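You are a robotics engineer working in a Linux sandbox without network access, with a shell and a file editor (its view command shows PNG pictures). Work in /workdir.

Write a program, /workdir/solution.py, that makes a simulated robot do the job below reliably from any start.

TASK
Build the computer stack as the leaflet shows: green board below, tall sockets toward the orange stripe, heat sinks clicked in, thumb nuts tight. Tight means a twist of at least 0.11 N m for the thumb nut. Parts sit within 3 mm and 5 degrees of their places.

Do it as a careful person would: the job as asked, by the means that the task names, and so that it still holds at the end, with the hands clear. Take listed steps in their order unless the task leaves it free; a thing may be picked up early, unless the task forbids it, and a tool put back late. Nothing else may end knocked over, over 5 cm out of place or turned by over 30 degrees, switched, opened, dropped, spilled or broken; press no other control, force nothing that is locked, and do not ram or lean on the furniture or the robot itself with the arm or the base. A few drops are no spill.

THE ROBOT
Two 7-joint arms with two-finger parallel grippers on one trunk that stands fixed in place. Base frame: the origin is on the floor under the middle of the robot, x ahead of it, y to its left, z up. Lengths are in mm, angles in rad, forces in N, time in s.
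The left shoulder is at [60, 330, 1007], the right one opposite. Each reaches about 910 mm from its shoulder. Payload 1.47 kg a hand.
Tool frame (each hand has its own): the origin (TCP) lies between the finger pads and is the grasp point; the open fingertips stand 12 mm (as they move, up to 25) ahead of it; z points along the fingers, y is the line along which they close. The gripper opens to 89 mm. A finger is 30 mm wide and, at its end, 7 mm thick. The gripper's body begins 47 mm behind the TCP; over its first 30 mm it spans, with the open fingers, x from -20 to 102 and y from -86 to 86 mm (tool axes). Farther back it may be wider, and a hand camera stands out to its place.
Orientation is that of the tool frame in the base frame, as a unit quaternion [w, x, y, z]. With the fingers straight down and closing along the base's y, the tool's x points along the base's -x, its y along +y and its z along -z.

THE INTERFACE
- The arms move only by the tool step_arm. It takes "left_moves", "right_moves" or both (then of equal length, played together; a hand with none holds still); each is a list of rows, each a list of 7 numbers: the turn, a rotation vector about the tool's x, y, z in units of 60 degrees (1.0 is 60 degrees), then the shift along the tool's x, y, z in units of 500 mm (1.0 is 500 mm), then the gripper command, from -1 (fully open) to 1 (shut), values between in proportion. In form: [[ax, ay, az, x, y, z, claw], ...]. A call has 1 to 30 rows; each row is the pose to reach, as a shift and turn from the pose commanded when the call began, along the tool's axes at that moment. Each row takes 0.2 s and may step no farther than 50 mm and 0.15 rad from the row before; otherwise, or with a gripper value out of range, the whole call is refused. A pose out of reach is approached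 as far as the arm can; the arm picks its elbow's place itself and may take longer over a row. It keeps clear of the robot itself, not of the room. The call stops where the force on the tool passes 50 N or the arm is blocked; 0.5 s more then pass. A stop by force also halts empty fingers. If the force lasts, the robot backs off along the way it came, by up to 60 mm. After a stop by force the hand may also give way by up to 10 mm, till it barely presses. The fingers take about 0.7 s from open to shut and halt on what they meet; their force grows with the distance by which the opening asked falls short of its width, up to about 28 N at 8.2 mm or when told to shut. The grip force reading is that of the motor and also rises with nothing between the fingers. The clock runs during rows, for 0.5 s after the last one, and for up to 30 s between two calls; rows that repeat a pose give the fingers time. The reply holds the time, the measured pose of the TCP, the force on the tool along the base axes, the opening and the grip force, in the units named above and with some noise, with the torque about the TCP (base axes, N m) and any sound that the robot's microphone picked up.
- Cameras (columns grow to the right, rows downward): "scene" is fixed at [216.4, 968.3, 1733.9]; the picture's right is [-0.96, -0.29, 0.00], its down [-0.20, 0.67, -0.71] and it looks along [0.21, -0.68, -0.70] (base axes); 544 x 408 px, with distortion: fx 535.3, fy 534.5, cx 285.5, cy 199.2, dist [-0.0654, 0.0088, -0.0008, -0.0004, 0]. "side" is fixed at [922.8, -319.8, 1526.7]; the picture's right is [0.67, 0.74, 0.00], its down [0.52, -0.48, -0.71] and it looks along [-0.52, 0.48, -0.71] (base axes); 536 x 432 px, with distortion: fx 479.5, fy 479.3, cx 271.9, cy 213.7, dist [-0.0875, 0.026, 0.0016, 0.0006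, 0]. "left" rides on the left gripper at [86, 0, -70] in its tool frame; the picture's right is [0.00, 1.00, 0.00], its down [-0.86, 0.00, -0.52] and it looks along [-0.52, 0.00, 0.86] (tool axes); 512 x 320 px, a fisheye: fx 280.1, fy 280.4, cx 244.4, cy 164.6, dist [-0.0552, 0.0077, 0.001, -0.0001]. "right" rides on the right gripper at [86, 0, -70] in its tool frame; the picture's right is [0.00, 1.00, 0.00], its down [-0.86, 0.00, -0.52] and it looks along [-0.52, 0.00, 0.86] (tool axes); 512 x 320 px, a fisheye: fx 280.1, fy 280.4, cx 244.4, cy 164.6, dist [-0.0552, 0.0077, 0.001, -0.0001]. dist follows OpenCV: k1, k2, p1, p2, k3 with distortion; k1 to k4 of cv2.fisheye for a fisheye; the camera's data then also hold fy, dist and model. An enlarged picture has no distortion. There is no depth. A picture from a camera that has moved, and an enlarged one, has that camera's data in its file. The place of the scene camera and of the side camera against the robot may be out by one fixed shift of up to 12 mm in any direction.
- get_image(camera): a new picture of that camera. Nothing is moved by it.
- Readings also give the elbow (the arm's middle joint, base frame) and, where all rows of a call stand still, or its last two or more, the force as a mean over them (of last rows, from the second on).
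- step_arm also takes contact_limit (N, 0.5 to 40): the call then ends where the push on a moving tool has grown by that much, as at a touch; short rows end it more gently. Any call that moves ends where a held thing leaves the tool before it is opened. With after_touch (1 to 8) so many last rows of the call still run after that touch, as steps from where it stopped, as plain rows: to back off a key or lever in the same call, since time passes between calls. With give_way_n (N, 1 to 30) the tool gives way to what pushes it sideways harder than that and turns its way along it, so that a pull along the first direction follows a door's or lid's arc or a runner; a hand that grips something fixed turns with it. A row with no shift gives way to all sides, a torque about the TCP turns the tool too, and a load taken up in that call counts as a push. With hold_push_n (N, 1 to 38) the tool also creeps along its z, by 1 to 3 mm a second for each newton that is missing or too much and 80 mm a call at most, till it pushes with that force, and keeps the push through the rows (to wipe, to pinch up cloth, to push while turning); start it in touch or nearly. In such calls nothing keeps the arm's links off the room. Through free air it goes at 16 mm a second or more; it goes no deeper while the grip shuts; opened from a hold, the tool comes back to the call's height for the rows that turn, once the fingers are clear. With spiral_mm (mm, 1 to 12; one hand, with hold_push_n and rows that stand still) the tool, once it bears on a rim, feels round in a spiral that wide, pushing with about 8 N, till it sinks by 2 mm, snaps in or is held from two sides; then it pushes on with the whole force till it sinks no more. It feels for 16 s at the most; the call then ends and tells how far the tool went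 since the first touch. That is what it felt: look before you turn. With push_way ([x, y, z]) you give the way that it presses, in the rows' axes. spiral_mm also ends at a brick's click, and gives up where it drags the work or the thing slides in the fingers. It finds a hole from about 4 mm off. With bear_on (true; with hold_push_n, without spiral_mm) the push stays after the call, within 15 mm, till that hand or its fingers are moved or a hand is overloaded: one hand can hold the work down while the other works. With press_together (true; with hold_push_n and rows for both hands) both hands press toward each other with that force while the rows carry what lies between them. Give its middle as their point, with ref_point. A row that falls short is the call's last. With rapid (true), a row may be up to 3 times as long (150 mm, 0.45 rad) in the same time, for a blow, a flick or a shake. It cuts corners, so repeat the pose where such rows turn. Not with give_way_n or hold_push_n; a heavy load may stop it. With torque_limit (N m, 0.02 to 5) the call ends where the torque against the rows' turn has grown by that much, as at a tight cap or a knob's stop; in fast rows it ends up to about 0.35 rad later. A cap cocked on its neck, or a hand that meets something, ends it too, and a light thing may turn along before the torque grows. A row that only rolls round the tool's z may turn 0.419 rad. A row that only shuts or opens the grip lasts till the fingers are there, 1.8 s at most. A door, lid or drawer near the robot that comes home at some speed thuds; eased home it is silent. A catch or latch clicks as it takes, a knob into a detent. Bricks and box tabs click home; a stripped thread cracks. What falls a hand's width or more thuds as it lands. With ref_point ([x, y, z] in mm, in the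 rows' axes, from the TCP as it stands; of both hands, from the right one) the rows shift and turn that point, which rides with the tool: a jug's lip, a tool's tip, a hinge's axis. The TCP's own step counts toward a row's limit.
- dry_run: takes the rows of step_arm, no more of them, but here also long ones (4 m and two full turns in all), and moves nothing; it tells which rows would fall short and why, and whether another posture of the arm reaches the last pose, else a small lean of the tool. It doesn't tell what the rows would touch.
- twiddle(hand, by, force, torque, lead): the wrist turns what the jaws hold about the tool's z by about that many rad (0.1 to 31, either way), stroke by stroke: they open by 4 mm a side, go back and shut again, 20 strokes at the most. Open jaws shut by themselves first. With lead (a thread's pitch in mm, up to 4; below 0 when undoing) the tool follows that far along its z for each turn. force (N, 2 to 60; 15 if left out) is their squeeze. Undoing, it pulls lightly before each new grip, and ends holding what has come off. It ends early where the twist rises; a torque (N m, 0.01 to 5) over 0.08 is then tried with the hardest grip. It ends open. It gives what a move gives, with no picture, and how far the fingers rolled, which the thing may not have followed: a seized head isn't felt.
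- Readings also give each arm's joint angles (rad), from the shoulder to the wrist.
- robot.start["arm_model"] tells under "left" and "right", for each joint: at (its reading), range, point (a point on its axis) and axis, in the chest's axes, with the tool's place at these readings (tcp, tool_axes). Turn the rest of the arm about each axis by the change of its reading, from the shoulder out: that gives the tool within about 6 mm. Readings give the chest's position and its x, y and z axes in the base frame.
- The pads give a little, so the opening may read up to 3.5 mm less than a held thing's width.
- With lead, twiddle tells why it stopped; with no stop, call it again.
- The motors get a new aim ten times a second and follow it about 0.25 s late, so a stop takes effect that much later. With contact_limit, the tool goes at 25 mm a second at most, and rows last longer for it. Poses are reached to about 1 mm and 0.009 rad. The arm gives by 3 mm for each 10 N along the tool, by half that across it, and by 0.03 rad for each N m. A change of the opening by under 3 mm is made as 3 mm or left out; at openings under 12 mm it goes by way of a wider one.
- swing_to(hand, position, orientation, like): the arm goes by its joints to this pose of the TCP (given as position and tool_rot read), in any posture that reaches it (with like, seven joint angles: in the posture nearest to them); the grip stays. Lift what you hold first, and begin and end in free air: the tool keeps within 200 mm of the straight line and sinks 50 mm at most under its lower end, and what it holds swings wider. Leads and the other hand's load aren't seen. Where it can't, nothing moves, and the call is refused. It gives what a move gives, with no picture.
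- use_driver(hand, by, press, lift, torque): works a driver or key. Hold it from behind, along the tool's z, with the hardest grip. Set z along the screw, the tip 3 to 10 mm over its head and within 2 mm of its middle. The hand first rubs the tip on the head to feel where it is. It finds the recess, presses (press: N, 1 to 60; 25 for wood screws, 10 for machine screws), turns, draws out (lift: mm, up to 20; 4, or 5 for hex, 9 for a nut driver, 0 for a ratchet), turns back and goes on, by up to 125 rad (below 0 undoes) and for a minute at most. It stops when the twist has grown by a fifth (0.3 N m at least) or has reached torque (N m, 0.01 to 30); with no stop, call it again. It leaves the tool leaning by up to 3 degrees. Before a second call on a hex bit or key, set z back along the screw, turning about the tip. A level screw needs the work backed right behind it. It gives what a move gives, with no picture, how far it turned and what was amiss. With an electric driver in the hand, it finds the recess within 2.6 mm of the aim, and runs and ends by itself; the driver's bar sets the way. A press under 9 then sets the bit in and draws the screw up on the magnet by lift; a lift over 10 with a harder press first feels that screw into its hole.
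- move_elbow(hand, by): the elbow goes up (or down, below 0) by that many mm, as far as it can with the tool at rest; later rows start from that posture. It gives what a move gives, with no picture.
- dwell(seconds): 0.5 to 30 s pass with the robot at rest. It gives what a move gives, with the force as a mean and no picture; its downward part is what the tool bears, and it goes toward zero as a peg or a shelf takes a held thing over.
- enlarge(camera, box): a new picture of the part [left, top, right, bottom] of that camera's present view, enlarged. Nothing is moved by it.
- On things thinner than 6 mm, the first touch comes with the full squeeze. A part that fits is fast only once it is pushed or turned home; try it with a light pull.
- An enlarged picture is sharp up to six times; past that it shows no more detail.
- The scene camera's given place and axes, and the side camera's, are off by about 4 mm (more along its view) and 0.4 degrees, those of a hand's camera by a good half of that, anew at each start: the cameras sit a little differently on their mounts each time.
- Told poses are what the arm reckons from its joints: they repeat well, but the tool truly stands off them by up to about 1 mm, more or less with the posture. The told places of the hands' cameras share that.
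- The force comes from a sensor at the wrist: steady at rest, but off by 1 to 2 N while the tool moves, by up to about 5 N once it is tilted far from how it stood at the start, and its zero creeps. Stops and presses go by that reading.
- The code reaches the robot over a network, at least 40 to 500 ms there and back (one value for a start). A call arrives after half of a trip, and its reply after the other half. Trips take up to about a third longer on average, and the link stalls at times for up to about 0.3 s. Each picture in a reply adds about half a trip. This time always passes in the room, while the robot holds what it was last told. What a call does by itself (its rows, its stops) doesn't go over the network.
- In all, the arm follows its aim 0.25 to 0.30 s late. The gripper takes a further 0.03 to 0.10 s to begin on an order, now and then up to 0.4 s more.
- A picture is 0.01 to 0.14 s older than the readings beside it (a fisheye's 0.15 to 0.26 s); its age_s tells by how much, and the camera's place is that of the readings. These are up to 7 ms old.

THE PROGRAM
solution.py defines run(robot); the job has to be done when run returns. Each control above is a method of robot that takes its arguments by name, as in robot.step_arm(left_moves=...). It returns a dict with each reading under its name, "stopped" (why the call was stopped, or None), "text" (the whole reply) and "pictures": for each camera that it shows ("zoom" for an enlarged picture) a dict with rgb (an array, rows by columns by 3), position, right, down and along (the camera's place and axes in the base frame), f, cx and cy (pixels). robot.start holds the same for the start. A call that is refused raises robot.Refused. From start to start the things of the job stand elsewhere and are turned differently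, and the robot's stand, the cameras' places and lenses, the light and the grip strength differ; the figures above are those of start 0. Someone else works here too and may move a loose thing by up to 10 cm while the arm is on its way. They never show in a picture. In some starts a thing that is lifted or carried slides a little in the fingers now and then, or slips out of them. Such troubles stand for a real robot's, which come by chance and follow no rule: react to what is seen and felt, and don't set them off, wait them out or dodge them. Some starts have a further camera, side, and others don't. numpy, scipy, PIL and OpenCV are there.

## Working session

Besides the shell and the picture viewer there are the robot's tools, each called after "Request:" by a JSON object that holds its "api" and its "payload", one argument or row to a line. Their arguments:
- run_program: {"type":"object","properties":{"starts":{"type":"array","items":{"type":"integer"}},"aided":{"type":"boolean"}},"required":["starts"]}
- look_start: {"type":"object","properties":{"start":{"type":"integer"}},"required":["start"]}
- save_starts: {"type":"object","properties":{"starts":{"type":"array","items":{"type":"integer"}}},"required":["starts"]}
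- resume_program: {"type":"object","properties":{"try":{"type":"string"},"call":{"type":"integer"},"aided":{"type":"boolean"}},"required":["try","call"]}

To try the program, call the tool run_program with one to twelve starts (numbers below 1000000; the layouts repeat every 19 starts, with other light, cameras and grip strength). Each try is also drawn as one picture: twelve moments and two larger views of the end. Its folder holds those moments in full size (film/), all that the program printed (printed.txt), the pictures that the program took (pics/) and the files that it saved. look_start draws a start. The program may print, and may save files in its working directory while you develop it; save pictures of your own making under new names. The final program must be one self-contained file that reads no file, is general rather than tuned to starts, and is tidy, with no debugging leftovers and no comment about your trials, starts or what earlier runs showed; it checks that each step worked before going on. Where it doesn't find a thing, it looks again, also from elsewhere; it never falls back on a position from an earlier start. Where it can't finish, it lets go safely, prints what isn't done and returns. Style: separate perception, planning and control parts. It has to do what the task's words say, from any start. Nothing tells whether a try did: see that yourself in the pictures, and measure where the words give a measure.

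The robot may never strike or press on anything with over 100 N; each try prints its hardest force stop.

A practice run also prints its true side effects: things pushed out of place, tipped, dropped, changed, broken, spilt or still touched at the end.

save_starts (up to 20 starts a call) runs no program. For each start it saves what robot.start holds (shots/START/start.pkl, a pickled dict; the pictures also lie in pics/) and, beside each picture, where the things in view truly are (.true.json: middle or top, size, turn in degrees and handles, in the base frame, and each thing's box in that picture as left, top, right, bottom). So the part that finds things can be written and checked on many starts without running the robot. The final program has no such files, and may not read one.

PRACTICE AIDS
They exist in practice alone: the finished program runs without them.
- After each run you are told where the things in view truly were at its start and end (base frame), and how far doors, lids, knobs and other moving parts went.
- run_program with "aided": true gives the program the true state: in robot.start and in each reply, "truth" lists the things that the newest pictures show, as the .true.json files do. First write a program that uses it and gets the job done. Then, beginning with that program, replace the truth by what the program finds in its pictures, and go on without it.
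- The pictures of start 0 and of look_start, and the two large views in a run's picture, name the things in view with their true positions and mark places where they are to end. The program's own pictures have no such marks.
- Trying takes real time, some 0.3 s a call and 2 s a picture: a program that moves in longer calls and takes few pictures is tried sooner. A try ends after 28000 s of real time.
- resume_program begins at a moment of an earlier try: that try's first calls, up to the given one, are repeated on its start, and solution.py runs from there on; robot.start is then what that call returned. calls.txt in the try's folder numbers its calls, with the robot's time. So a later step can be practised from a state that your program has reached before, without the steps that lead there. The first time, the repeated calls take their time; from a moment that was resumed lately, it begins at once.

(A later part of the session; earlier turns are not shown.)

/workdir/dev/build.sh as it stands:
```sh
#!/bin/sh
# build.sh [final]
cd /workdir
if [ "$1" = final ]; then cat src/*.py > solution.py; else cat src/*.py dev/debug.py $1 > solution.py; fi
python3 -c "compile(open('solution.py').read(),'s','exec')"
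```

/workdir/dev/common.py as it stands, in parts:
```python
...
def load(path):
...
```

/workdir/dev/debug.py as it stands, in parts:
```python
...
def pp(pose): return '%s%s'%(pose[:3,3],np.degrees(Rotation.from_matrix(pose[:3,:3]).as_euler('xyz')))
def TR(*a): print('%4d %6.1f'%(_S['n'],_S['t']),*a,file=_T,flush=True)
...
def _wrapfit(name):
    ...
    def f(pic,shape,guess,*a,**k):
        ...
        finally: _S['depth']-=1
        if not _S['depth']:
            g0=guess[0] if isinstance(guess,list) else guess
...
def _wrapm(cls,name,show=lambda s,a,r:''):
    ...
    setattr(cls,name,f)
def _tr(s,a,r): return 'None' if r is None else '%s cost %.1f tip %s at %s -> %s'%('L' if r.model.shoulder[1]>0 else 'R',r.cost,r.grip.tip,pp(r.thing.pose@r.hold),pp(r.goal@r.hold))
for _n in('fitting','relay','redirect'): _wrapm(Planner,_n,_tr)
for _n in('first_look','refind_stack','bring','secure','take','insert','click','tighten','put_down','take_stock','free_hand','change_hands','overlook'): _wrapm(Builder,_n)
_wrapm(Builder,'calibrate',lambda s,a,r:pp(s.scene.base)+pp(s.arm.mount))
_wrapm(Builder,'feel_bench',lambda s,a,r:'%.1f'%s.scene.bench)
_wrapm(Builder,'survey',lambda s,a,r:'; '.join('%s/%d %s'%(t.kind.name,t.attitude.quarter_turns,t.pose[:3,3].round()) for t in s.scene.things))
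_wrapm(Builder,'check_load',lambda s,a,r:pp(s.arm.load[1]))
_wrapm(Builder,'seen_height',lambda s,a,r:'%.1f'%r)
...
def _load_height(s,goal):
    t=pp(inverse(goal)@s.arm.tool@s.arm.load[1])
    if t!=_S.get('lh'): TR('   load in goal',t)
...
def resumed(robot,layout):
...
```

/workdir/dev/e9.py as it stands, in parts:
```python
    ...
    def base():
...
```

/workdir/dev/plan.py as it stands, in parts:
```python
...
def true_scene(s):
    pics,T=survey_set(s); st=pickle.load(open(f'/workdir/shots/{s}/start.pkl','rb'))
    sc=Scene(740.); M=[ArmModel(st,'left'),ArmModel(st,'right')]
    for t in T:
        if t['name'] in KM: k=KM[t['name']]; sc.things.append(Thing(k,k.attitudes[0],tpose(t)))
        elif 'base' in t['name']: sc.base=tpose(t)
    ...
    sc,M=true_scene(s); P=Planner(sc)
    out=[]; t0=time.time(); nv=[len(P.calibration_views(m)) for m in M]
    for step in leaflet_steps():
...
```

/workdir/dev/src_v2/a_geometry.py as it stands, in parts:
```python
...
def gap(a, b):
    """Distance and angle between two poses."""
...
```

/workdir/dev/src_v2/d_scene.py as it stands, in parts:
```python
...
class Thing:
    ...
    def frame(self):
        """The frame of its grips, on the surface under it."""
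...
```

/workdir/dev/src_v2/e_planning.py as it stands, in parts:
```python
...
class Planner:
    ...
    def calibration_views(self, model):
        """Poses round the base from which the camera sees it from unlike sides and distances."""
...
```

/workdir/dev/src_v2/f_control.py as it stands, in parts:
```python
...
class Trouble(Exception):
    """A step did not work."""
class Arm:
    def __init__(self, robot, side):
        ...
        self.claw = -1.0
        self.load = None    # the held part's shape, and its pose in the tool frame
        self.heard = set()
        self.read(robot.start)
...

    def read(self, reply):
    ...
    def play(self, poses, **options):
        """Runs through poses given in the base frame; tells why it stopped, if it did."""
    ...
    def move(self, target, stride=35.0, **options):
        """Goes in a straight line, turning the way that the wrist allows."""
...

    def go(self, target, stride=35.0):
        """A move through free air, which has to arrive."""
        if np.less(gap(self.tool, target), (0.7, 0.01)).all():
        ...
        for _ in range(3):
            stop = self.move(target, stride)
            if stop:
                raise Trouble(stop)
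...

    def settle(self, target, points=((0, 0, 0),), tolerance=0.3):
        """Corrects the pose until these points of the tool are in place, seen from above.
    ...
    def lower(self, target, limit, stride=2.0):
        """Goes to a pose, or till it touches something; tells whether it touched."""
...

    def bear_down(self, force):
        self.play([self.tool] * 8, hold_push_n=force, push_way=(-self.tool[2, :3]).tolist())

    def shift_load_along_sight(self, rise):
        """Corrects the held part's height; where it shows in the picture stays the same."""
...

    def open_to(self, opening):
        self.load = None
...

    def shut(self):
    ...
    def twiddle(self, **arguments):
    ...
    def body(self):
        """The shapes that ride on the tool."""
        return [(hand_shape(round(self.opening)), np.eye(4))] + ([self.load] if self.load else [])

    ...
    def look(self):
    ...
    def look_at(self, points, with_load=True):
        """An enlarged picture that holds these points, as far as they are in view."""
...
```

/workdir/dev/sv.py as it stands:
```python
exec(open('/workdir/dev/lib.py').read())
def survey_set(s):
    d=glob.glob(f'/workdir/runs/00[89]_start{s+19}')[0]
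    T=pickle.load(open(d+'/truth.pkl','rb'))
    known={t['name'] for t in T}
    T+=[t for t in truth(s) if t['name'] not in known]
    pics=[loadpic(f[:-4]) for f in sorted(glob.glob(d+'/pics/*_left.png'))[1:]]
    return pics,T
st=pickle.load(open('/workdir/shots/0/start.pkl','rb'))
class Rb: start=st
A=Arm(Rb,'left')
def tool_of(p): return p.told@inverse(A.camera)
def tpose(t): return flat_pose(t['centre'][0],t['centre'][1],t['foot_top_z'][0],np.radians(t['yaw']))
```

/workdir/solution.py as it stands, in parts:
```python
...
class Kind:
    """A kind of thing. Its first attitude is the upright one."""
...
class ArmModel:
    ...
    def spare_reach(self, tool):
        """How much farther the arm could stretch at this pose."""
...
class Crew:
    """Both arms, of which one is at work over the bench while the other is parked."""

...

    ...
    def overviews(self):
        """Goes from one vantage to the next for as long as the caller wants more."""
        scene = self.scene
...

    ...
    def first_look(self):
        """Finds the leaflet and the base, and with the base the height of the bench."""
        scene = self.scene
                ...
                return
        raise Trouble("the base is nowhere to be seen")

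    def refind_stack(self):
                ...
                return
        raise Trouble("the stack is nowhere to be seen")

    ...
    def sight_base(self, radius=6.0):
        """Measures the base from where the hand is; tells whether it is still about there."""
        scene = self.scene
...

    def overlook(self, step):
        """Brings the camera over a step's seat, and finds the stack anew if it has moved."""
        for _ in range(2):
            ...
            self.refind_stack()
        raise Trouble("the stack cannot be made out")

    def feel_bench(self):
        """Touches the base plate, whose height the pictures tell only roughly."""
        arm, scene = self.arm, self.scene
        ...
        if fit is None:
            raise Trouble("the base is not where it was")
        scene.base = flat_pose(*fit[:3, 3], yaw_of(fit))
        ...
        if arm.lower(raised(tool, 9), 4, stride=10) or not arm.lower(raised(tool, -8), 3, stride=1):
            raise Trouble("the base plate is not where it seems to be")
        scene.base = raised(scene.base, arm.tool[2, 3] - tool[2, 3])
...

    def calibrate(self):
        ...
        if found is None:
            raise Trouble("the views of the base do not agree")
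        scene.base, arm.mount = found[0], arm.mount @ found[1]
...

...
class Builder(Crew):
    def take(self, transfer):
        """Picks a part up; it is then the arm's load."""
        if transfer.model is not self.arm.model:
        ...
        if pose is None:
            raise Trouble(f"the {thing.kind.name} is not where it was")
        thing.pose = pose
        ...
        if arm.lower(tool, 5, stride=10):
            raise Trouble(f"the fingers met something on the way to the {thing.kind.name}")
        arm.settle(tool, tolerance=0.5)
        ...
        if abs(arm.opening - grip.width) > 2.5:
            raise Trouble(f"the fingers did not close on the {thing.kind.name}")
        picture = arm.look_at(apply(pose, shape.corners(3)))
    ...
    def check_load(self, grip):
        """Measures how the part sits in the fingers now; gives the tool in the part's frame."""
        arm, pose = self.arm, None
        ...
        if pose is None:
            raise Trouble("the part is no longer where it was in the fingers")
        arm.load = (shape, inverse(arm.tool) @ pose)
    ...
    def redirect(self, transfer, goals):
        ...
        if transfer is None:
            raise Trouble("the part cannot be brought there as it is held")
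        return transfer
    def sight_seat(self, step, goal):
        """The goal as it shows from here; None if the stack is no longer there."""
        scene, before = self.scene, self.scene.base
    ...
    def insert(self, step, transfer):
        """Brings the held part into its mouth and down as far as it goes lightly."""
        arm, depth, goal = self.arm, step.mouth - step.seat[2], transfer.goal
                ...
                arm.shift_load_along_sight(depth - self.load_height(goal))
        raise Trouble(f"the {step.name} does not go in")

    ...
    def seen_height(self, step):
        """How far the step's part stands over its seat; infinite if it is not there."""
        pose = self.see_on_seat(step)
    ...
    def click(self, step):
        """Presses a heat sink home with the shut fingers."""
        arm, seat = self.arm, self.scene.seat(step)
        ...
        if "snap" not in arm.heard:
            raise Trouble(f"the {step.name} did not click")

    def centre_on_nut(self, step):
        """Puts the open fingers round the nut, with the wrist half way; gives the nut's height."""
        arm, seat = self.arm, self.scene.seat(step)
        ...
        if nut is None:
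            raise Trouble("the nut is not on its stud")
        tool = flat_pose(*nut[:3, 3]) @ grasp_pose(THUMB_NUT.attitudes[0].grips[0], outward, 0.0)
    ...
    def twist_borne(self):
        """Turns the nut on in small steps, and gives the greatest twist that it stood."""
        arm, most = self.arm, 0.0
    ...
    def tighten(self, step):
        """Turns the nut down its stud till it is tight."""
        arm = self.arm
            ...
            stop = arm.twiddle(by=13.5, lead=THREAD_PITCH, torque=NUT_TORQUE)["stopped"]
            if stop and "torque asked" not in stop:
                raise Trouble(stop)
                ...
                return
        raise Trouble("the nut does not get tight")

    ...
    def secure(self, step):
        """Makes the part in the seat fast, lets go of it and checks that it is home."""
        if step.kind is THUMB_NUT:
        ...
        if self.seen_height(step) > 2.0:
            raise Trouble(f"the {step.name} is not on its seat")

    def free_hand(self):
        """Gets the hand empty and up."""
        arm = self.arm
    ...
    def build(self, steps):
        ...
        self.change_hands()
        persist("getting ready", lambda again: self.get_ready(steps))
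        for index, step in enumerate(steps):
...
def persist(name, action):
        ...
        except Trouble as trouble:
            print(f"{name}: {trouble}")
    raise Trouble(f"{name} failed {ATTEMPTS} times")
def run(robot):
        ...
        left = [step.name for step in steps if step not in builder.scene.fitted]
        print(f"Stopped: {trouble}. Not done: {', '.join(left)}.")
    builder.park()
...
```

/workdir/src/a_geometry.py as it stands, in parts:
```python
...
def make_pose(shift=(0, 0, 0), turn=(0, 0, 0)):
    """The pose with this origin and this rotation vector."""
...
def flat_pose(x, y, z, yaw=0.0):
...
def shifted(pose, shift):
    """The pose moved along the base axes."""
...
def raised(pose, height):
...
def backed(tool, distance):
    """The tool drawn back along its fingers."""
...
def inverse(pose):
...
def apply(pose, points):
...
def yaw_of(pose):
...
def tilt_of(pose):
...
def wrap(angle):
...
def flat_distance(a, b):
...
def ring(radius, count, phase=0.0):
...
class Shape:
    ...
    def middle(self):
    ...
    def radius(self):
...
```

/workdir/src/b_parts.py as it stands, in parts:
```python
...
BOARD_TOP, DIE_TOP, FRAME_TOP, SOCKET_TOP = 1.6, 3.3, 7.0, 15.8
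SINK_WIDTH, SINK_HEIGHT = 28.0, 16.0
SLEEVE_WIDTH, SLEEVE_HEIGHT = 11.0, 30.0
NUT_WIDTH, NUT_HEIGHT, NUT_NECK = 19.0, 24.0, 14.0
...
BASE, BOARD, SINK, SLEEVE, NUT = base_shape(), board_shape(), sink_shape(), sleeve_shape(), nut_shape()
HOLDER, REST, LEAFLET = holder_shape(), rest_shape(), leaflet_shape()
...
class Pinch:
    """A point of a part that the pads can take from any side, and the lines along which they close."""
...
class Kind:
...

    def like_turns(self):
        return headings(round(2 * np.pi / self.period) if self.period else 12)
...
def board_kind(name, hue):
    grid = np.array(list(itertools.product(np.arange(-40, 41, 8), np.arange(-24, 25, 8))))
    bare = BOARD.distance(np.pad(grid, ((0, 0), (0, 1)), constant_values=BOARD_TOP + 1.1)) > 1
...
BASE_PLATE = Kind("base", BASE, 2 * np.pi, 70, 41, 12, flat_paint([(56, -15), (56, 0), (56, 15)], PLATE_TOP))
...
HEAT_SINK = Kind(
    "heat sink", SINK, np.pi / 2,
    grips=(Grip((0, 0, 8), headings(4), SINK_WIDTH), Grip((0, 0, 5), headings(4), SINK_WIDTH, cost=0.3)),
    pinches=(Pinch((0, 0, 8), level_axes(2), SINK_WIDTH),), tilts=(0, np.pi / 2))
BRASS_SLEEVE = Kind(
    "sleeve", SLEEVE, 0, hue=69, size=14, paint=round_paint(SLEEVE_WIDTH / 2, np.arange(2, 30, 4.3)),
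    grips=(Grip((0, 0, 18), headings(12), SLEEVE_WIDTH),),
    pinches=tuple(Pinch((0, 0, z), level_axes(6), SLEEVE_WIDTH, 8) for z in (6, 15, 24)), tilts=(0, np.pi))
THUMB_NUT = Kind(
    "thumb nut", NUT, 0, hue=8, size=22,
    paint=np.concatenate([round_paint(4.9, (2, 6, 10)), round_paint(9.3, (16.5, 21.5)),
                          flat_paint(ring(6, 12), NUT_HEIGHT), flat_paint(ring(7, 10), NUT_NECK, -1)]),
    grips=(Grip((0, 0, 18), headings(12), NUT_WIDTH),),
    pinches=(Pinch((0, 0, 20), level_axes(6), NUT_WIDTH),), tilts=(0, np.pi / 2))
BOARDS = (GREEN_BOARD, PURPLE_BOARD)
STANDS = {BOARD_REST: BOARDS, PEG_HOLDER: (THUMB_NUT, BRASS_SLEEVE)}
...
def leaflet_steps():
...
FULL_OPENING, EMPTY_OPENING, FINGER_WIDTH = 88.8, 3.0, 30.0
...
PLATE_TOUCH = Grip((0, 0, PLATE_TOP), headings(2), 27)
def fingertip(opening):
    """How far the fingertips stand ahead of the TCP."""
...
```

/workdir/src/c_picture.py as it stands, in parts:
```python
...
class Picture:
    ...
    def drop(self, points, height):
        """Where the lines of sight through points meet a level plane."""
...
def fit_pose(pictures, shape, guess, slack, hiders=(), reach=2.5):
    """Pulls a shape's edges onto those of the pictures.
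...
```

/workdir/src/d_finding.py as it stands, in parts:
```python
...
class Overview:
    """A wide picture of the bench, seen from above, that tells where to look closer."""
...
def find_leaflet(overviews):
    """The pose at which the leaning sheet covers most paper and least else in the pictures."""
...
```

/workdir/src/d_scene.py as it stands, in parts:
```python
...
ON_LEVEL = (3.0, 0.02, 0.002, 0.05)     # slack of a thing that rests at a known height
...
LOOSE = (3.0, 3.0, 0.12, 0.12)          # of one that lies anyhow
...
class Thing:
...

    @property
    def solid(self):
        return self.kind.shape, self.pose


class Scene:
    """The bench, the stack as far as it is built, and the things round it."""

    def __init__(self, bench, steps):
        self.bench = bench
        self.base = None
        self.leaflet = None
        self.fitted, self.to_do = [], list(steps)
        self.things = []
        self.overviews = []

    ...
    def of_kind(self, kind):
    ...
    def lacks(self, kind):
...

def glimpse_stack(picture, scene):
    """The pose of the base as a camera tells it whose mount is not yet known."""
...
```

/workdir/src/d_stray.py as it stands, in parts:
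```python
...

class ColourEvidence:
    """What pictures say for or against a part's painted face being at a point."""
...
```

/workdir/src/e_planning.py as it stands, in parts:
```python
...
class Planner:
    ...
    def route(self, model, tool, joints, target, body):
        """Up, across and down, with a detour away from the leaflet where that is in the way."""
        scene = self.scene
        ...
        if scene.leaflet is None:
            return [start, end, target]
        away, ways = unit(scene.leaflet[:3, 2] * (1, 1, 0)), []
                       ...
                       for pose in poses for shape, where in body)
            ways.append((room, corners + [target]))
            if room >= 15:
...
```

```bash
cd /workdir && python3 - <<'EOF'
p='src/f_control.py'; s=open(p).read()
s=s.replace('''    def go(self, target, stride=35.0):
''','''    def go(self, target, stride=35.0, **options):
''').replace("stop = self.move(target, stride)\n","stop = self.move(target, stride, **options)\n")
a=s.index('    def bear_down'); b=s.index('    def shift_load')
s=s[:a]+'''    def press(self, force, way, stride):
        """Pushes slowly down, till the force has grown by this much or the way is gone."""
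        count = int(np.ceil(way / stride))
        self.play([raised(self.tool, -stride * (row + 1)) for row in range(count)], contact_limit=force)

'''+s[b:]
s=s.replace('''        self.load = None    # the held part's shape, and its pose in the tool frame
''','''        self.load = None    # the held part as a thing in the tool frame
''')
a=s.index('    def shift_load'); b=s.index('    def open_to')
s=s[:a]+'''    @property
    def load_pose(self):
        return self.tool @ self.load.pose

    def hold(self, kind, pose):
        """Notes that the fingers hold a part at this pose of the base frame."""
        self.load = Thing(kind, inverse(self.tool) @ pose)

    def shift_load_along_sight(self, rise):
        """Corrects the held part's height; where it shows in the picture stays the same."""
        kind, pose = self.load.kind, self.load_pose
        sight = apply(pose, kind.shape.middle()) - (self.tool @ self.camera @ self.mount)[:3, 3]
        self.hold(kind, shifted(pose, sight * rise / sight[2]))

'''+s[b:]
s=s.replace("([self.load] if self.load else [])","([self.load.solid] if self.load else [])")
open(p,'w').write(s)
EOF
cat > src/g_job.py <<'EOF'
# ======================================================================================
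# Control: getting about and looking round
# ======================================================================================

BENCH_GUESSES = (740.0, 715.0, 765.0, 690.0, 790.0)
VANTAGE_HEIGHT = 320.0


class Crew:
    """Both arms, of which one is at work over the bench while the other is parked."""

    def __init__(self, robot):
        self.arm, self.idle = Arm(robot, "right"), Arm(robot, "left")
        self.scene = Scene(BENCH_GUESSES[0], leaflet_steps())
        self.planner = Planner(self.scene)

    def models(self):
        return [self.arm.model, self.idle.model]

    def travel(self, target):
        """Goes over all that stands on the bench, and comes down with care."""
        arm = self.arm
        if gap(arm.tool, target)[1] > 0.1 or flat_distance(arm.tool, target) > 3:
            for pose in self.planner.route(arm.model, arm.tool, arm.joints, target, arm.body()):
                arm.go(pose)
        if target[2, 3] < arm.tool[2, 3] - 5:
            arm.go(target, stride=10, contact_limit=8)
        arm.go(target)

    def park(self):
        self.travel(parking(self.arm.side, self.scene.bench + VANTAGE_HEIGHT))

    def change_hands(self):
        self.park()
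        self.arm, self.idle = self.idle, self.arm

    def use(self, model):
        """Sets an arm to work, with its camera calibrated."""
        if model is not self.arm.model:
            self.change_hands()
        if not self.arm.calibrated:
            self.calibrate()

    def best_placed(self, point, angles):
        """The arm that can look at a point from most sides."""
        return max(self.models(), key=lambda model: len(self.planner.views_round(model, point, angles)))

    def overviews(self):
        """Goes from one vantage to the next for as long as the caller wants more."""
        scene, unknown = self.scene, self.scene.leaflet is None
        earlier, scene.overviews = scene.overviews, []
        for vantage in vantages(self.arm.side, scene.bench + VANTAGE_HEIGHT):
            self.travel(vantage)
            scene.overviews.append(Overview(self.arm.look(), scene.bench))
            if len(scene.overviews) == 3 or (unknown and len(scene.overviews) < 3):
                sheet = find_leaflet(scene.overviews)
                scene.leaflet = sheet.pose if sheet.score > 0.01 else None
            yield scene.overviews[-1]

    def close_up(self, spot, reach):
        return self.arm.look_at(spot + np.pad(ring(reach, 8), ((0, 0), (0, 1))))

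    def find_stack(self, view, heights):
        scene = self.scene
        known = [] if scene.leaflet is None else [(LEAFLET, scene.leaflet)]
        marks = [step.kind for step in scene.builds()[-1] if step.kind in BOARDS and scene.base is not None]
        for spot in (spot for kind in (BASE_PLATE, *marks)[::-1] for spot in view.spots(kind, 3, known)):
            pose = recognise_stack(self.close_up(spot, BASE_PLATE.span), scene, spot, heights)
            if pose is not None:
                return pose
        return None

    def find_all(self, view, kind, hints):
        """Looks closer at the likely spots of a view till no thing of a kind is lacking."""
        scene = self.scene
        if scene.lacks(kind) <= 0:
            return
        if kind in STANDS:
            known = scene.solids(but=scene.things)
            spots = [*hints, *(spot for mark in STANDS[kind] for spot in view.spots(mark, 1, known))]
        else:
            stands = [thing for thing in scene.things if thing.kind in STANDS and kind.hue is not None]
            spots = view.spots(kind, scene.lacks(kind) + 2, scene.solids(but=stands))
        for spot in spots:
            thing = recognise(self.close_up(spot, kind.span), scene, kind, spot)
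            if thing and all(flat_distance(thing.pose, t.pose) > 10 for t in scene.of_kind(kind)):
                scene.things.append(thing)
            if scene.lacks(kind) <= 0:
                return

    def first_look(self):
        """Finds the leaflet and the base, and with the base the height of the bench."""
        scene = self.scene
        scene.base = None
        for view in self.overviews():
            if scene.base is None:
                scene.base = self.find_stack(view, BENCH_GUESSES)
            if scene.base is not None and len(scene.overviews) >= 3:
                scene.bench = scene.base[2, 3]
                return
        raise Trouble("the base is nowhere to be seen")

    def refind_stack(self):
        for view in self.overviews():
            pose = self.find_stack(view, [self.scene.bench])
            if pose is not None:
                centre = view.picture.drop(pose[:3, 3], self.scene.bench)
                self.scene.base = flat_pose(*centre, yaw_of(pose))
                return
        raise Trouble("the stack is nowhere to be seen")

    def survey(self):
        """Finds the stands, and the upright parts that are still to be fitted."""
        scene, kinds = self.scene, (*BOARDS, *STANDS, THUMB_NUT, BRASS_SLEEVE, HEAT_SINK)
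        hints = {kind: [thing.pose[:3, 3] for thing in scene.of_kind(kind)] for kind in kinds}
        scene.things = []
        for view in self.overviews():
            for kind in kinds:
                self.find_all(view, kind, hints[kind])
            missing = {kind for kind in kinds if scene.lacks(kind) > 0}
            if missing <= set(STANDS) and len(scene.overviews) >= 3:
                return

    def find_stray(self, kind, first_spot):
        """Looks from all sides at each likely place for a part that has fallen."""
        scene, searched = self.scene, []
        marked = [view.spots(kind, 4, scene.lookalikes(kind)) for view in scene.overviews]
        for spot in (first_spot, *spots_by_votes(marked)[:6], scene.base[:3, 3]):
            if any(np.linalg.norm((spot - other)[:2]) < STRAY_REACH / 2 for other in searched):
                continue
            searched.append(spot)
            spot, pictures = np.array([*spot[:2], scene.bench + 15]), []
            self.use(self.best_placed(spot, STRAY_VIEWS))
            for view in self.planner.views_round(self.arm.model, spot, STRAY_VIEWS):
                self.travel(view)
                pictures.append(self.close_up(spot, STRAY_REACH + kind.span - kind.spread))
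            stray = recognise_stray(pictures, scene, kind, spot) if len(pictures) > 1 else None
            if stray:
                return stray
        return None

    def sight_base(self, radius=6.0):
        """Measures the base from where the hand is; tells whether it is still about there."""
        scene = self.scene
        picture = self.arm.look_at(apply(scene.base, BASE.corners(radius)))
        pose = measure_base(picture, scene, radius)
        if pose is not None:
            scene.base = pose
        return pose is not None

    def overlook(self, step):
        """Brings the camera over a step's seat, and finds the stack anew if it has moved."""
        for again in (False, True):
            if again:
                self.refind_stack()
            self.use(min(self.models(), key=lambda model: self.planner.strain(model, self.planner.overlook(model, step)) // 4))
            self.travel(self.planner.overlook(self.arm.model, step))
            if self.sight_base(12.0):
                return
        raise Trouble("the stack cannot be made out")

    def feel_bench(self):
        """Touches the base plate, whose height the pictures tell only roughly."""
        arm, scene = self.arm, self.scene
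        arm.open_to(PLATE_TOUCH.width)
        self.travel(raised(self.planner.plate_touch(arm.model), 75))
        fit = glimpse_stack(arm.look_at(apply(scene.base, BASE.corners(12))), scene)
        if fit is None:
            raise Trouble("the base is not where it was")
        scene.base = flat_pose(*fit[:3, 3], yaw_of(fit))
        tool = self.planner.plate_touch(arm.model)
        if arm.lower(raised(tool, 9), 4, stride=10) or not arm.lower(raised(tool, -8), 3, stride=1):
            raise Trouble("the base plate is not where it seems to be")
        scene.base = raised(scene.base, arm.tool[2, 3] - tool[2, 3])
        scene.bench = scene.base[2, 3]
        arm.go(raised(tool, 75))
        arm.open_to(FULL_OPENING)

    def calibrate(self):
        """Finds how the hand's camera sits on its mount, from views of the stack all round."""
        arm, scene, pictures = self.arm, self.scene, []
        views = self.planner.views_round(arm.model, scene.base[:3, 3], CALIBRATION_VIEWS)
        if len(views) < 3:
            return
        for view in views:
            self.travel(view)
            pictures.append(arm.look_at(apply(scene.base, BASE.corners(10))))
        found = fit_mount(pictures, scene)
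        if found is None:
            raise Trouble("the views of the base do not agree")
        scene.base, arm.mount = found[0], arm.mount @ found[1]
        arm.calibrated = True

    def get_ready(self):
        self.first_look()
        if self.best_placed(self.scene.base[:3, 3], CALIBRATION_VIEWS) is not self.arm.model:
            self.change_hands()
        self.feel_bench()
        self.calibrate()
        self.survey()


# ======================================================================================
# Control: taking and fitting the parts
# ======================================================================================

NUDGES = ((0, 0), (0, 0), (1.3, 0), (-1.3, 0), (0, 1.3), (0, -1.3))
THREAD_PITCH, NUT_TORQUE, NUT_PROOF = 0.8, 0.15, 0.135
ATTEMPTS = 7


class Builder(Crew):

    def take(self, transfer):
        """Picks a part up; it is then the arm's load."""
        self.use(transfer.model)
        arm, scene, thing, grip = self.arm, self.scene, transfer.thing, transfer.grip
        shape = thing.kind.shape
        self.planner.tried.append(thing.pose @ transfer.hold)
        arm.open_to(grip.width + grip.play)
        self.travel(backed(thing.pose @ transfer.hold, HOVER))
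        pose = measure(arm.look_at(apply(thing.pose, shape.corners(10))), scene, thing, 10.0)
        if pose is None:
            raise Trouble(f"the {thing.kind.name} is not where it was")
        thing.pose = pose
        tool = pose @ transfer.hold
        arm.go(backed(tool, HOVER))
        if arm.lower(tool, 5, stride=10):
            raise Trouble(f"the fingers met something on the way to the {thing.kind.name}")
        arm.settle(tool, tolerance=0.5)
        arm.shut()
        if abs(arm.opening - grip.width) > (0.4 * grip.width if thing.astray else 2.5):
            raise Trouble(f"the fingers did not close on the {thing.kind.name}")
        picture = arm.look_at(apply(pose, shape.corners(3)))
        slack = LOOSE if thing.astray else ON_LEVEL
        arm.hold(thing.kind, fit_pose([picture], shape, pose, slack, scene.solids(but=[thing]), 1.5).pose)
        scene.things.remove(thing)
        arm.heard.clear()
        arm.go(raised(arm.tool, 16), stride=4)

    def check_load(self):
        """Measures how the part sits in the fingers now; gives the tool in the part's frame."""
        arm, kind, pose = self.arm, self.arm.load.kind, None
        if arm.opening > EMPTY_OPENING:
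            picture = arm.look_at(apply(arm.load_pose, kind.shape.corners(8)), with_load=False)
            pose = measure_held(picture, kind.shape, arm.load_pose, self.scene.solids())
        if pose is None:
            raise Trouble("the part is no longer where it was in the fingers")
        arm.hold(kind, pose)
        return inverse(arm.load.pose)

    def load_height(self, goal):
        return self.arm.load_pose[2, 3] - goal[2, 3]

    def carrying(self):
        """The transfer that is under way, as the part sits in the fingers now."""
        arm = self.arm
        grip = Pinch((0, 0, 0), (), round(arm.opening))
        return Transfer(0.0, arm.model, Thing(arm.load.kind, arm.load_pose), grip, inverse(arm.load.pose))

    def choose(self, goals):
        """The best of these goals for the part in the hand."""
        transfer = self.planner.redirect(self.carrying(), goals)
        if transfer is None:
            raise Trouble("the part cannot be brought there as it is held")
        self.planner.tried.append(transfer.goal @ transfer.hold)
        return transfer.goal

    def sight_seat(self, step, goal):
        """The goal as it shows from here; None if the stack is no longer there."""
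        scene, before = self.scene, self.scene.base
        if not self.sight_base():
            return None
        turn = yaw_of(inverse(before) @ goal)
        turn = min(step.kind.like_turns(), key=lambda like: abs(wrap(like - turn)))
        seat = scene.seat(step)
        if step.kind is HEAT_SINK:
            board = raised(seat, -DIE_TOP)
            picture = self.arm.look_at(apply(board, BOARD.corners(3)))
            seat = raised(refined(picture, BOARD, board, [(BASE, scene.base)]), DIE_TOP)
        return seat @ flat_pose(0, 0, 0, turn)

    def insert(self, step, goal):
        """Brings the held part into its mouth and down as far as it goes lightly."""
        arm, depth = self.arm, step.mouth - step.seat[2]
        points = step.kind.shape.corners()[::2] if step.kind.period else [(0, 0, 0)]
        self.planner.tried.append(goal @ inverse(arm.load.pose))
        for nudge in NUDGES:
            self.travel(raised(goal, depth + 20) @ inverse(arm.load.pose))
            hold = self.check_load()
            goal = self.sight_seat(step, goal)
            if goal is None:
                self.refind_stack()
                goal = self.choose(self.planner.seats(step))
                continue
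            aim = shifted(goal @ hold, arm.tool[:3, :2] @ nudge * (1, 1, 0))
            arm.go(raised(aim, depth + 8), stride=10)
            arm.lower(raised(aim, depth + 2.5), 6)
            arm.settle(raised(aim, depth + 2.5), apply(arm.load.pose, points))
            arm.lower(raised(aim, -2), 6)
            if self.load_height(goal) > step.lands + 1:
                arm.press(7, 4.0, stride=0.4)
                arm.lower(raised(arm.tool, -2 - self.load_height(goal)), 4)
            self.check_load()
            if self.load_height(goal) < step.lands + step.leeway:
                return
            if abs(self.load_height(goal) - depth) < 4:
                arm.shift_load_along_sight(depth - self.load_height(goal))
        raise Trouble(f"the {step.name} does not go in")

    def put_down(self):
        """Sets the held part on a bare place of the bench."""
        arm = self.arm
        tool = self.choose(self.planner.places(self.carrying())) @ inverse(arm.load.pose)
        self.travel(raised(tool, 40))
        if not arm.lower(raised(tool, 10), 3):
            arm.lower(raised(tool, -5), 2.5, stride=1)
        self.let_go()

    def let_go(self):
        self.arm.open_to(min(self.arm.opening + 10, FULL_OPENING))
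        self.arm.go(backed(self.arm.tool, HOVER), stride=15)

    def see_on_seat(self, step):
        """The pose of the step's part, if it is in line with its seat."""
        if not self.sight_base():
            return None
        corners = step.kind.shape.corners(5)
        points = apply(self.scene.seat(step), np.concatenate([corners, corners + (0, 0, 8)]))
        return measure_on_seat(self.arm.look_at(points), self.scene, step)

    def seen_height(self, step):
        """How far the step's part stands over its seat; infinite if it is not there."""
        pose = self.see_on_seat(step)
        return np.inf if pose is None else pose[2, 3] - self.scene.seat(step)[2, 3]

    def click(self, step):
        """Presses a heat sink home with the shut fingers."""
        arm, seat = self.arm, self.scene.seat(step)
        top = tool_down(*seat[:2, 3], seat[2, 3] + SINK_HEIGHT + fingertip(0), yaw_of(arm.tool))
        arm.go(raised(top, 20))
        arm.shut()
        for force in (24, 32):
            if "snap" not in arm.heard:
                arm.settle(raised(top, 6), tolerance=0.8)
                arm.lower(raised(top, -2), 3, stride=1)
                arm.press(force, force / 2, stride=0.7)
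        arm.move(raised(arm.tool, 30), stride=10)
        arm.open_to(SINK_WIDTH + 10)
        arm.go(raised(top, HOVER))
        if "snap" not in arm.heard:
            raise Trouble(f"the {step.name} did not click")

    def centre_on_nut(self, step):
        """Puts the open fingers round the nut, with the wrist half way; gives the nut's height."""
        arm = self.arm
        outward = heading_of(arm.model, self.scene.seat(step)[:3, 3])
        arm.go(tool_down(*arm.tool[:3, 3], outward))
        nut = self.see_on_seat(step)
        if nut is None:
            raise Trouble("the nut is not on its stud")
        tool = flat_pose(*nut[:3, 3]) @ grasp_pose(THUMB_NUT.grips[0], outward, 0.0)
        if arm.tool[2, 3] > tool[2, 3] + 5:
            arm.go(raised(tool, 12))
            arm.lower(tool, 5)
        arm.settle(tool, tolerance=0.4)
        return nut[2, 3] - self.scene.seat(step)[2, 3]

    def twist_borne(self):
        """Turns the nut on in small steps, and gives the greatest twist that it stood."""
        arm, most = self.arm, 0.0
        rest = arm.twist
        arm.shut()
        for _ in range(10):
            arm.play([arm.tool @ make_pose(turn=(0, 0, 0.07))])
            most = max(most, arm.twist - rest)
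            if most >= NUT_TORQUE:
                break
        arm.open_to(NUT_WIDTH + 10)
        return most

    def tighten(self, step):
        """Turns the nut down its stud till it is tight."""
        arm = self.arm
        if arm.load is None:
            arm.open_to(NUT_WIDTH + 10)
            self.centre_on_nut(step)
        arm.load = None
        for _ in range(8):
            stop = arm.twiddle(by=13.5, lead=THREAD_PITCH, torque=NUT_TORQUE)["stopped"]
            if stop and "torque asked" not in stop:
                raise Trouble(stop)
            height = self.centre_on_nut(step)
            if height < (1.5 if stop else 0.9) and self.twist_borne() >= NUT_PROOF:
                return
        raise Trouble("the nut does not get tight")

    def bring(self, step):
        """Gets a part into the step's seat; one that lies badly is set down somewhere better first."""
        scene, planner = self.scene, self.planner
        for _ in range(4):
            strays = [thing for thing in scene.of_kind(step.kind) if thing.astray]
            transfer = None if strays else planner.fitting(step, self.models())
            if transfer:
                self.take(transfer)
                return self.insert(step, transfer.goal)
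            transfer = planner.relay(strays or scene.of_kind(step.kind), self.models())
            if transfer is None:
                raise Trouble(f"no {step.kind.name} can be taken")
            self.take(transfer)
            self.put_down()
            self.look_for_parts(step.kind, apply(self.arm.tool, (0, 0, HOVER + 20)))
        raise Trouble(f"the {step.kind.name} does not come to stand upright")

    def secure(self, step):
        """Makes the part in the seat fast, lets go of it and checks that it is home."""
        if step.kind is THUMB_NUT:
            self.tighten(step)
        if self.arm.load or step.kind is THUMB_NUT:
            self.let_go()
        if step.kind is HEAT_SINK and self.seen_height(step) < step.lands + step.leeway:
            self.click(step)
        if self.seen_height(step) > step.leeway:
            raise Trouble(f"the {step.name} is not on its seat")

    def free_hand(self):
        """Gets the hand empty and up."""
        arm = self.arm
        if arm.load and arm.opening > EMPTY_OPENING:
            self.put_down()
        else:
            self.let_go()
        self.travel(raised(arm.tool, 30))

    def look_for_parts(self, kind, last_spot):
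        """Surveys the bench, and searches for a fallen part if one of this kind is lacking."""
        self.arm.open_to(FULL_OPENING)
        self.survey()
        stray = self.find_stray(kind, last_spot) if self.scene.lacks(kind) > 0 else None
        if stray:
            self.scene.things.append(stray)

    def take_stock(self, step):
        """Looks at all anew after a mishap; tells whether the step's part is in its seat."""
        scene, last_spot = self.scene, self.arm.tool[:3, 3]
        self.free_hand()
        self.arm.open_to(FULL_OPENING)
        self.overlook(step)
        if self.seen_height(step) < step.lands + step.leeway:
            return True
        self.look_for_parts(step.kind, last_spot)
        for thing in scene.of_kind(step.kind):
            if in_seat(scene, step, thing.pose):
                scene.things.remove(thing)
                self.overlook(step)
                return True
        return False

    def do_step(self, step, again):
        if not (again and self.take_stock(step)):
            self.bring(step)
        self.secure(step)


# ======================================================================================
# The job
# ======================================================================================

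def persist(robot, name, action, attempts=ATTEMPTS):
    """Runs an action till it works, telling it whether it has failed before; tells whether it did."""
    for attempt in range(attempts):
        try:
            action(attempt > 0)
            return True
        except (Trouble, robot.Refused) as trouble:
            print(f"{name}: {trouble}")
    return False


def build(robot, builder):
    scene = builder.scene
    builder.change_hands()
    if not persist(robot, "getting ready", lambda again: builder.get_ready()):
        return
    while scene.to_do:
        step, builder.planner.tried = scene.to_do[0], []
        if not persist(robot, step.name, functools.partial(builder.do_step, step)):
            persist(robot, "letting go", lambda again: builder.free_hand(), 3)
            return
        scene.fitted.append(scene.to_do.pop(0))


def run(robot):
    builder = Builder(robot)
    build(robot, builder)
    persist(robot, "parking", lambda again: builder.park(), 2)
    if builder.scene.to_do:
        print("Not done:", ", ".join(step.name for step in builder.scene.to_do))
EOF
python3 - <<'EOF'
p='src/b_parts.py'; s=open(p).read()
s=s.replace('''    def like_turns(self):''','''    @property
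    def span(self):
        """How far from a likely spot any of it may lie."""
        return self.spread + self.shape.radius()

    def like_turns(self):''')
open(p,'w').write(s)
p='src/e_planning.py'; s=open(p).read()
s=s.replace("            return [start, end, target]","            return [start, end]").replace("ways.append((room, corners + [target]))","ways.append((room, corners))")
s=s.replace('"""Up, across and down, with a detour','"""Up and across to over a target, with a detour')
open(p,'w').write(s)
p='src/d_scene.py'; s=open(p).read()
s=s.replace('''def glimpse_stack(''','''def in_seat(scene, step, pose):
    """Whether a part at this pose has landed in the step's seat."""
    x, y, z = (inverse(scene.seat(step)) @ pose)[:3, 3]
    if step.kind is BRASS_SLEEVE and pose[2, 2] < 0:
        return in_seat(scene, step, pose @ make_pose((0, 0, SLEEVE_HEIGHT), (np.pi, 0, 0)))
    return np.hypot(x, y) < 2 and z < step.lands + step.leeway and tilt_of(pose) < 0.1


def glimpse_stack(''')
open(p,'w').write(s)
p='src/d_stray.py'; s=open(p).read()
s=s.replace('''class ColourEvidence:''','''def spots_by_votes(lists):
    """The spots of several views' lists, those first that most views put early in theirs."""
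    spots = np.array([spot for spots in lists for spot in spots]).reshape(-1, 3)
    weights = np.array([1 / (rank + 1) for spots in lists for rank in range(len(spots))])
    ranked = []
    while len(spots):
        near = np.linalg.norm(spots[:, None] - spots, axis=2) < STRAY_REACH / 2
        group = near[np.argmax(near @ weights)]
        ranked.append(spots[group].mean(axis=0))
        spots, weights = spots[~group], weights[~group]
    return ranked


class ColourEvidence:''')
open(p,'w').write(s)
p='dev/debug.py'; s=open(p).read()
s=s.replace("'%s/%d %s'%(t.kind.name,t.attitude.quarter_turns,t.pose[:3,3].round())","'%s %s'%(t.kind.name[:6],t.pose[:3,3].round())")
s=s.replace("r.grip.tip,","getattr(r.grip,'tip',None) or r.grip.point,").replace("pp(r.goal@r.hold))","'' if r.goal is None else pp(r.goal@r.hold))")
s=s.replace("pp(s.arm.load[1])","pp(s.arm.load.pose)").replace("@s.arm.tool@s.arm.load[1]","@s.arm.load_pose")
s=s.replace("'change_hands','overlook')","'change_hands','overlook','look_for_parts')")
s=s.replace("_wrapm(Builder,'feel_bench'","_wrapm(Builder,'find_stray',lambda s,a,r:'None' if r is None else pp(r.pose))\n_wrapm(Builder,'feel_bench'")
s=s.replace("        if not _S['depth']:","        if not _S['depth'] and r.score>0.3:")
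open(p,'w').write(s)
p='dev/plan.py'; s=open(p).read()
s=s.replace("Thing(k,k.attitudes[0],tpose(t))","Thing(k,tpose(t))").replace("Scene(740.)","Scene(740.,leaflet_steps())").replace("P.calibration_views(m)","P.views_round(m,sc.base[:3,3],CALIBRATION_VIEWS)")
open(p,'w').write(s)
EOF
sed -i 's/earlier, scene.overviews = scene.overviews, \[\]/scene.overviews = []/' src/g_job.py
dev/build.sh && python3 dev/plan.py
```

```text
Traceback (most recent call last):
  File "/workdir/dev/plan.py", line 1, in <module>
    exec(open('/workdir/dev/sv.py').read())
    ~~~~^^^^^^^^^^^^^^^^^^^^^^^^^^^^^^^^^^^
  File "<string>", line 1, in <module>
  File "<string>", line 3, in <module>
  File "/workdir/src/b_parts.py", line 195, in <module>
    GREEN_BOARD, PURPLE_BOARD = board_kind("green board", 147), board_kind("purple board", -64)
                                ~~~~~~~~~~^^^^^^^^^^^^^^^^^^^^
  File "/workdir/src/b_parts.py", line 181, in board_kind
    paint = np.concatenate([flat_paint(grid[bare], BOARD_TOP), flat_paint(grid, 0, -1)])
ValueError: all the input arrays must have same number of dimensions, but the array at index 0 has 1 dimension(s) and the array at index 1 has 3 dimension(s)
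```

```bash
cd /workdir && sed -i 's/np.arange(-40, 41, 8), np.arange(-24, 25, 8))))/np.arange(-40, 41, 8), np.arange(-24, 25, 8))), float)/' src/b_parts.py && dev/build.sh && python3 dev/plan.py
```

```text
 0 [6, 6] L0.6   L1.5   L1.2   L1.2   L1.2   L1.2   L0.4   L1.6   L1.1   L0.1   L0.1   L0.9   1.8s
 1 [6, 6] L0.5   L1.7   L1.2   L1.2   L1.3   R2.7   R0.1   R3.3   R1.1   R0.1   R0.1   R0.9   1.5s
 2 [6, 6] L0.5   L1.6   L1.2   L1.2   L1.2   L1.2   L0.3   L1.5   L1.1   L0.1   L0.1   L0.9   1.8s
 3 [6, 6] L0.5   L1.6   L1.2   L1.2   L1.2   L1.2   L0.3   L1.6   L1.1   L0.1   L0.2   L0.8   2.0s
 4 [6, 6] L0.5   R3.2   R1.2   R1.2   R1.2   R1.2   L3.1   L6.7/11 L1.1   L1.7   L0.7   L0.9   1.9s
 5 [6, 6] L0.7   L1.7   L1.2   L1.2   L1.2   L1.2   L0.5   L1.7   L1.1   L0.2   L0.1   L0.8   2.0s
 6 [6, 6] L0.8   L1.7   L1.2   L1.2   L1.2   L1.2   L0.5   L1.7   L1.1   L0.2   L0.1   L0.9   1.9s
 7 [6, 6] L0.4   L1.5   L1.2   L1.2   L1.2   L1.2   L0.3   L1.5   L1.1   L0.1   L0.1   L0.8   1.8s
 8 [6, 6] L0.7   L1.5   L1.2   L1.2   L1.2   L1.2   L0.4   L1.5   L1.1   L0.1   L0.1   L0.9   1.9s
 9 [6, 6] L5.5/11 L5.1/11 L1.2   L1.2   L1.2   L1.2   L13.5/20s L7.8/20 L1.1   L0.0   L0.1   L0.9   1.9s
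10 [6, 6] L0.5   L1.7   L1.2   L1.2   L1.2   L1.2   L0.3   L2.2   L1.1   L0.2   L0.2   L0.9   2.3s
11 [6, 6] L0.9   L1.6   L1.2   L1.2   L1.2   L1.2   L0.6   L1.7   L1.1   L0.1   L0.2   L0.8   1.9s
12 [6, 6] L1.0   R3.1   R1.2   R1.2   R1.2   R1.2   L2.3   R3.8   R1.1   R0.1   R0.1   R0.9   1.9s
13 [6, 6] L0.5   L1.7   L1.2   L1.2   L1.2   L1.2   L0.3   R3.1   R1.1   R0.0   R0.0   R0.8   1.8s
14 [6, 6] L0.7   L1.7   L1.2   L1.2   L1.2   L1.2   L0.5   L1.7   L1.1   L0.3   L0.2   L0.8   2.1s
15 [6, 6] L0.6   L1.5   L1.2   L1.2   L1.2   L1.2   L0.4   L1.6   L1.1   L0.1   L0.1   L0.9   1.9s
16 [6, 6] L0.4   L1.6   L1.2   L1.2   L1.2   L1.2   L0.3   L1.7   L1.1   L0.1   L0.2   L0.9   2.0s
17 [6, 6] L1.1   L1.7   L1.2   L1.2   L1.2   L1.2   L0.7   R3.0   R1.1   R0.1   R0.0   R0.9   1.9s
18 [6, 6] L1.6   L1.5   L1.2   L1.2   L1.2   L1.2   L1.0   L1.5   L1.1   L0.1   L0.1   L0.9   2.0s
```

```bash
cd /workdir && python3 - <<'EOF'
p='src/g_job.py'; s=open(p).read()
a=s.index('    def use(self, model):'); b=s.index('    def overviews(self):')
s=s[:a]+'''    def use(self, model):
        if model is not self.arm.model:
            self.change_hands()

    def use_arm_for(self, point):
        """Keeps the arm that is at work, unless it hardly reaches a point and the other does better."""
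        self.use(max(self.models(), key=lambda model: min(model.spare_reach(tool_down(*point, 0)), 20)))

'''+s[b:]
s=s.replace("            self.use(self.best_placed(spot, STRAY_VIEWS))\n","            self.use_arm_for(spot)\n            self.calibrate()\n")
s=s.replace("            self.use(min(self.models(), key=lambda model: self.planner.strain(model, self.planner.overlook(model, step)) // 4))\n","            self.use_arm_for(self.scene.seat(step)[:3, 3])\n")
s=s.replace('''        if self.best_placed(self.scene.base[:3, 3], CALIBRATION_VIEWS) is not self.arm.model:
            self.change_hands()
''','''        self.use_arm_for(self.scene.base[:3, 3])
''')
s=s.replace('''        views = self.planner.views_round(arm.model, scene.base[:3, 3], CALIBRATION_VIEWS)
        if len(views) < 3:
            return
''','''        views = self.planner.views_round(arm.model, scene.base[:3, 3], CALIBRATION_VIEWS)
        if arm.calibrated or len(views) < 3:
            return
''')
s=s.replace('''        self.use(transfer.model)
''','''        self.use(transfer.model)
        self.calibrate()
''')
open(p,'w').write(s)
p='dev/debug.py'; s=open(p).read()
s+='''
def _dump(name,obj):
    ids={id(v):k for k,v in globals().items() if isinstance(v,(Kind,Shape)) or (isinstance(v,type) and v.__module__==Kind.__module__)}
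    class P(_pickle.Pickler):
        def persistent_id(s,o): return ids.get(id(o))
    with open(name,'wb') as f: P(f).dump(obj)
def _load(name):
    class U(_pickle.Unpickler):
        def persistent_load(s,k): return globals()[k]
    return U(open(name,'rb')).load()
def _light(scene):
    import copy
    sc=copy.copy(scene); sc.overviews=[(v.picture,v.bench) for v in scene.overviews]; return sc
_rs=recognise_stray
def recognise_stray(pictures,scene,kind,spot):
    _dump('stray_%d.pkl'%_S['n'],(pictures,_light(scene),kind,spot)); t0=_time.process_time()
    _S['depth']+=1
    try: r=_rs(pictures,scene,kind,spot)
    finally: _S['depth']-=1
    TR('   stray',kind.name,spot,r and pp(r.pose),'%.1fs'%(_time.process_time()-t0)); return r
_ds=Builder.do_step
def _do_step(s,step,again):
    _dump('state_%d.pkl'%_S['n'],(_light(s.scene) if not s.scene.fitted or again else None,{k:v for k,v in vars(s.scene).items() if k!='overviews'},[(a.side,a.mount,a.calibrated,a.claw,a.load) for a in (s.arm,s.idle)])[1:])
    return _ds(s,step,again)
Builder.do_step=_do_step
def restore(robot,layout,path):
    robot=resumed(robot,layout); B=Builder(robot); sc,arms=_load(path); vars(B.scene).update(sc)
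    if arms[0][0]!=B.arm.side: B.arm,B.idle=B.idle,B.arm
    for a,v in zip((B.arm,B.idle),arms): _,a.mount,a.calibrated,a.claw,a.load=v
    return robot,B
'''
s=s.replace("(_light(s.scene) if not s.scene.fitted or again else None,{k:v","({k:v").replace("for a in (s.arm,s.idle)])[1:])","for a in (s.arm,s.idle)]))")
open(p,'w').write(s)
p='dev/lib.py'; s=open(p).read()
s+='''def load(name):
    class U(pickle.Unpickler):
        def persistent_load(s,k): return globals()[k]
    return U(open(name,'rb')).load()
def load_stray(name):
    pics,sc,kind,spot=load(name); sc.overviews=[Overview(*v) for v in sc.overviews]; return pics,sc,kind,spot
'''
open(p,'w').write(s)
EOF
dev/build.sh; python3 -m pyflakes solution.py 2>/dev/null | head
```

```text
(no output)
```

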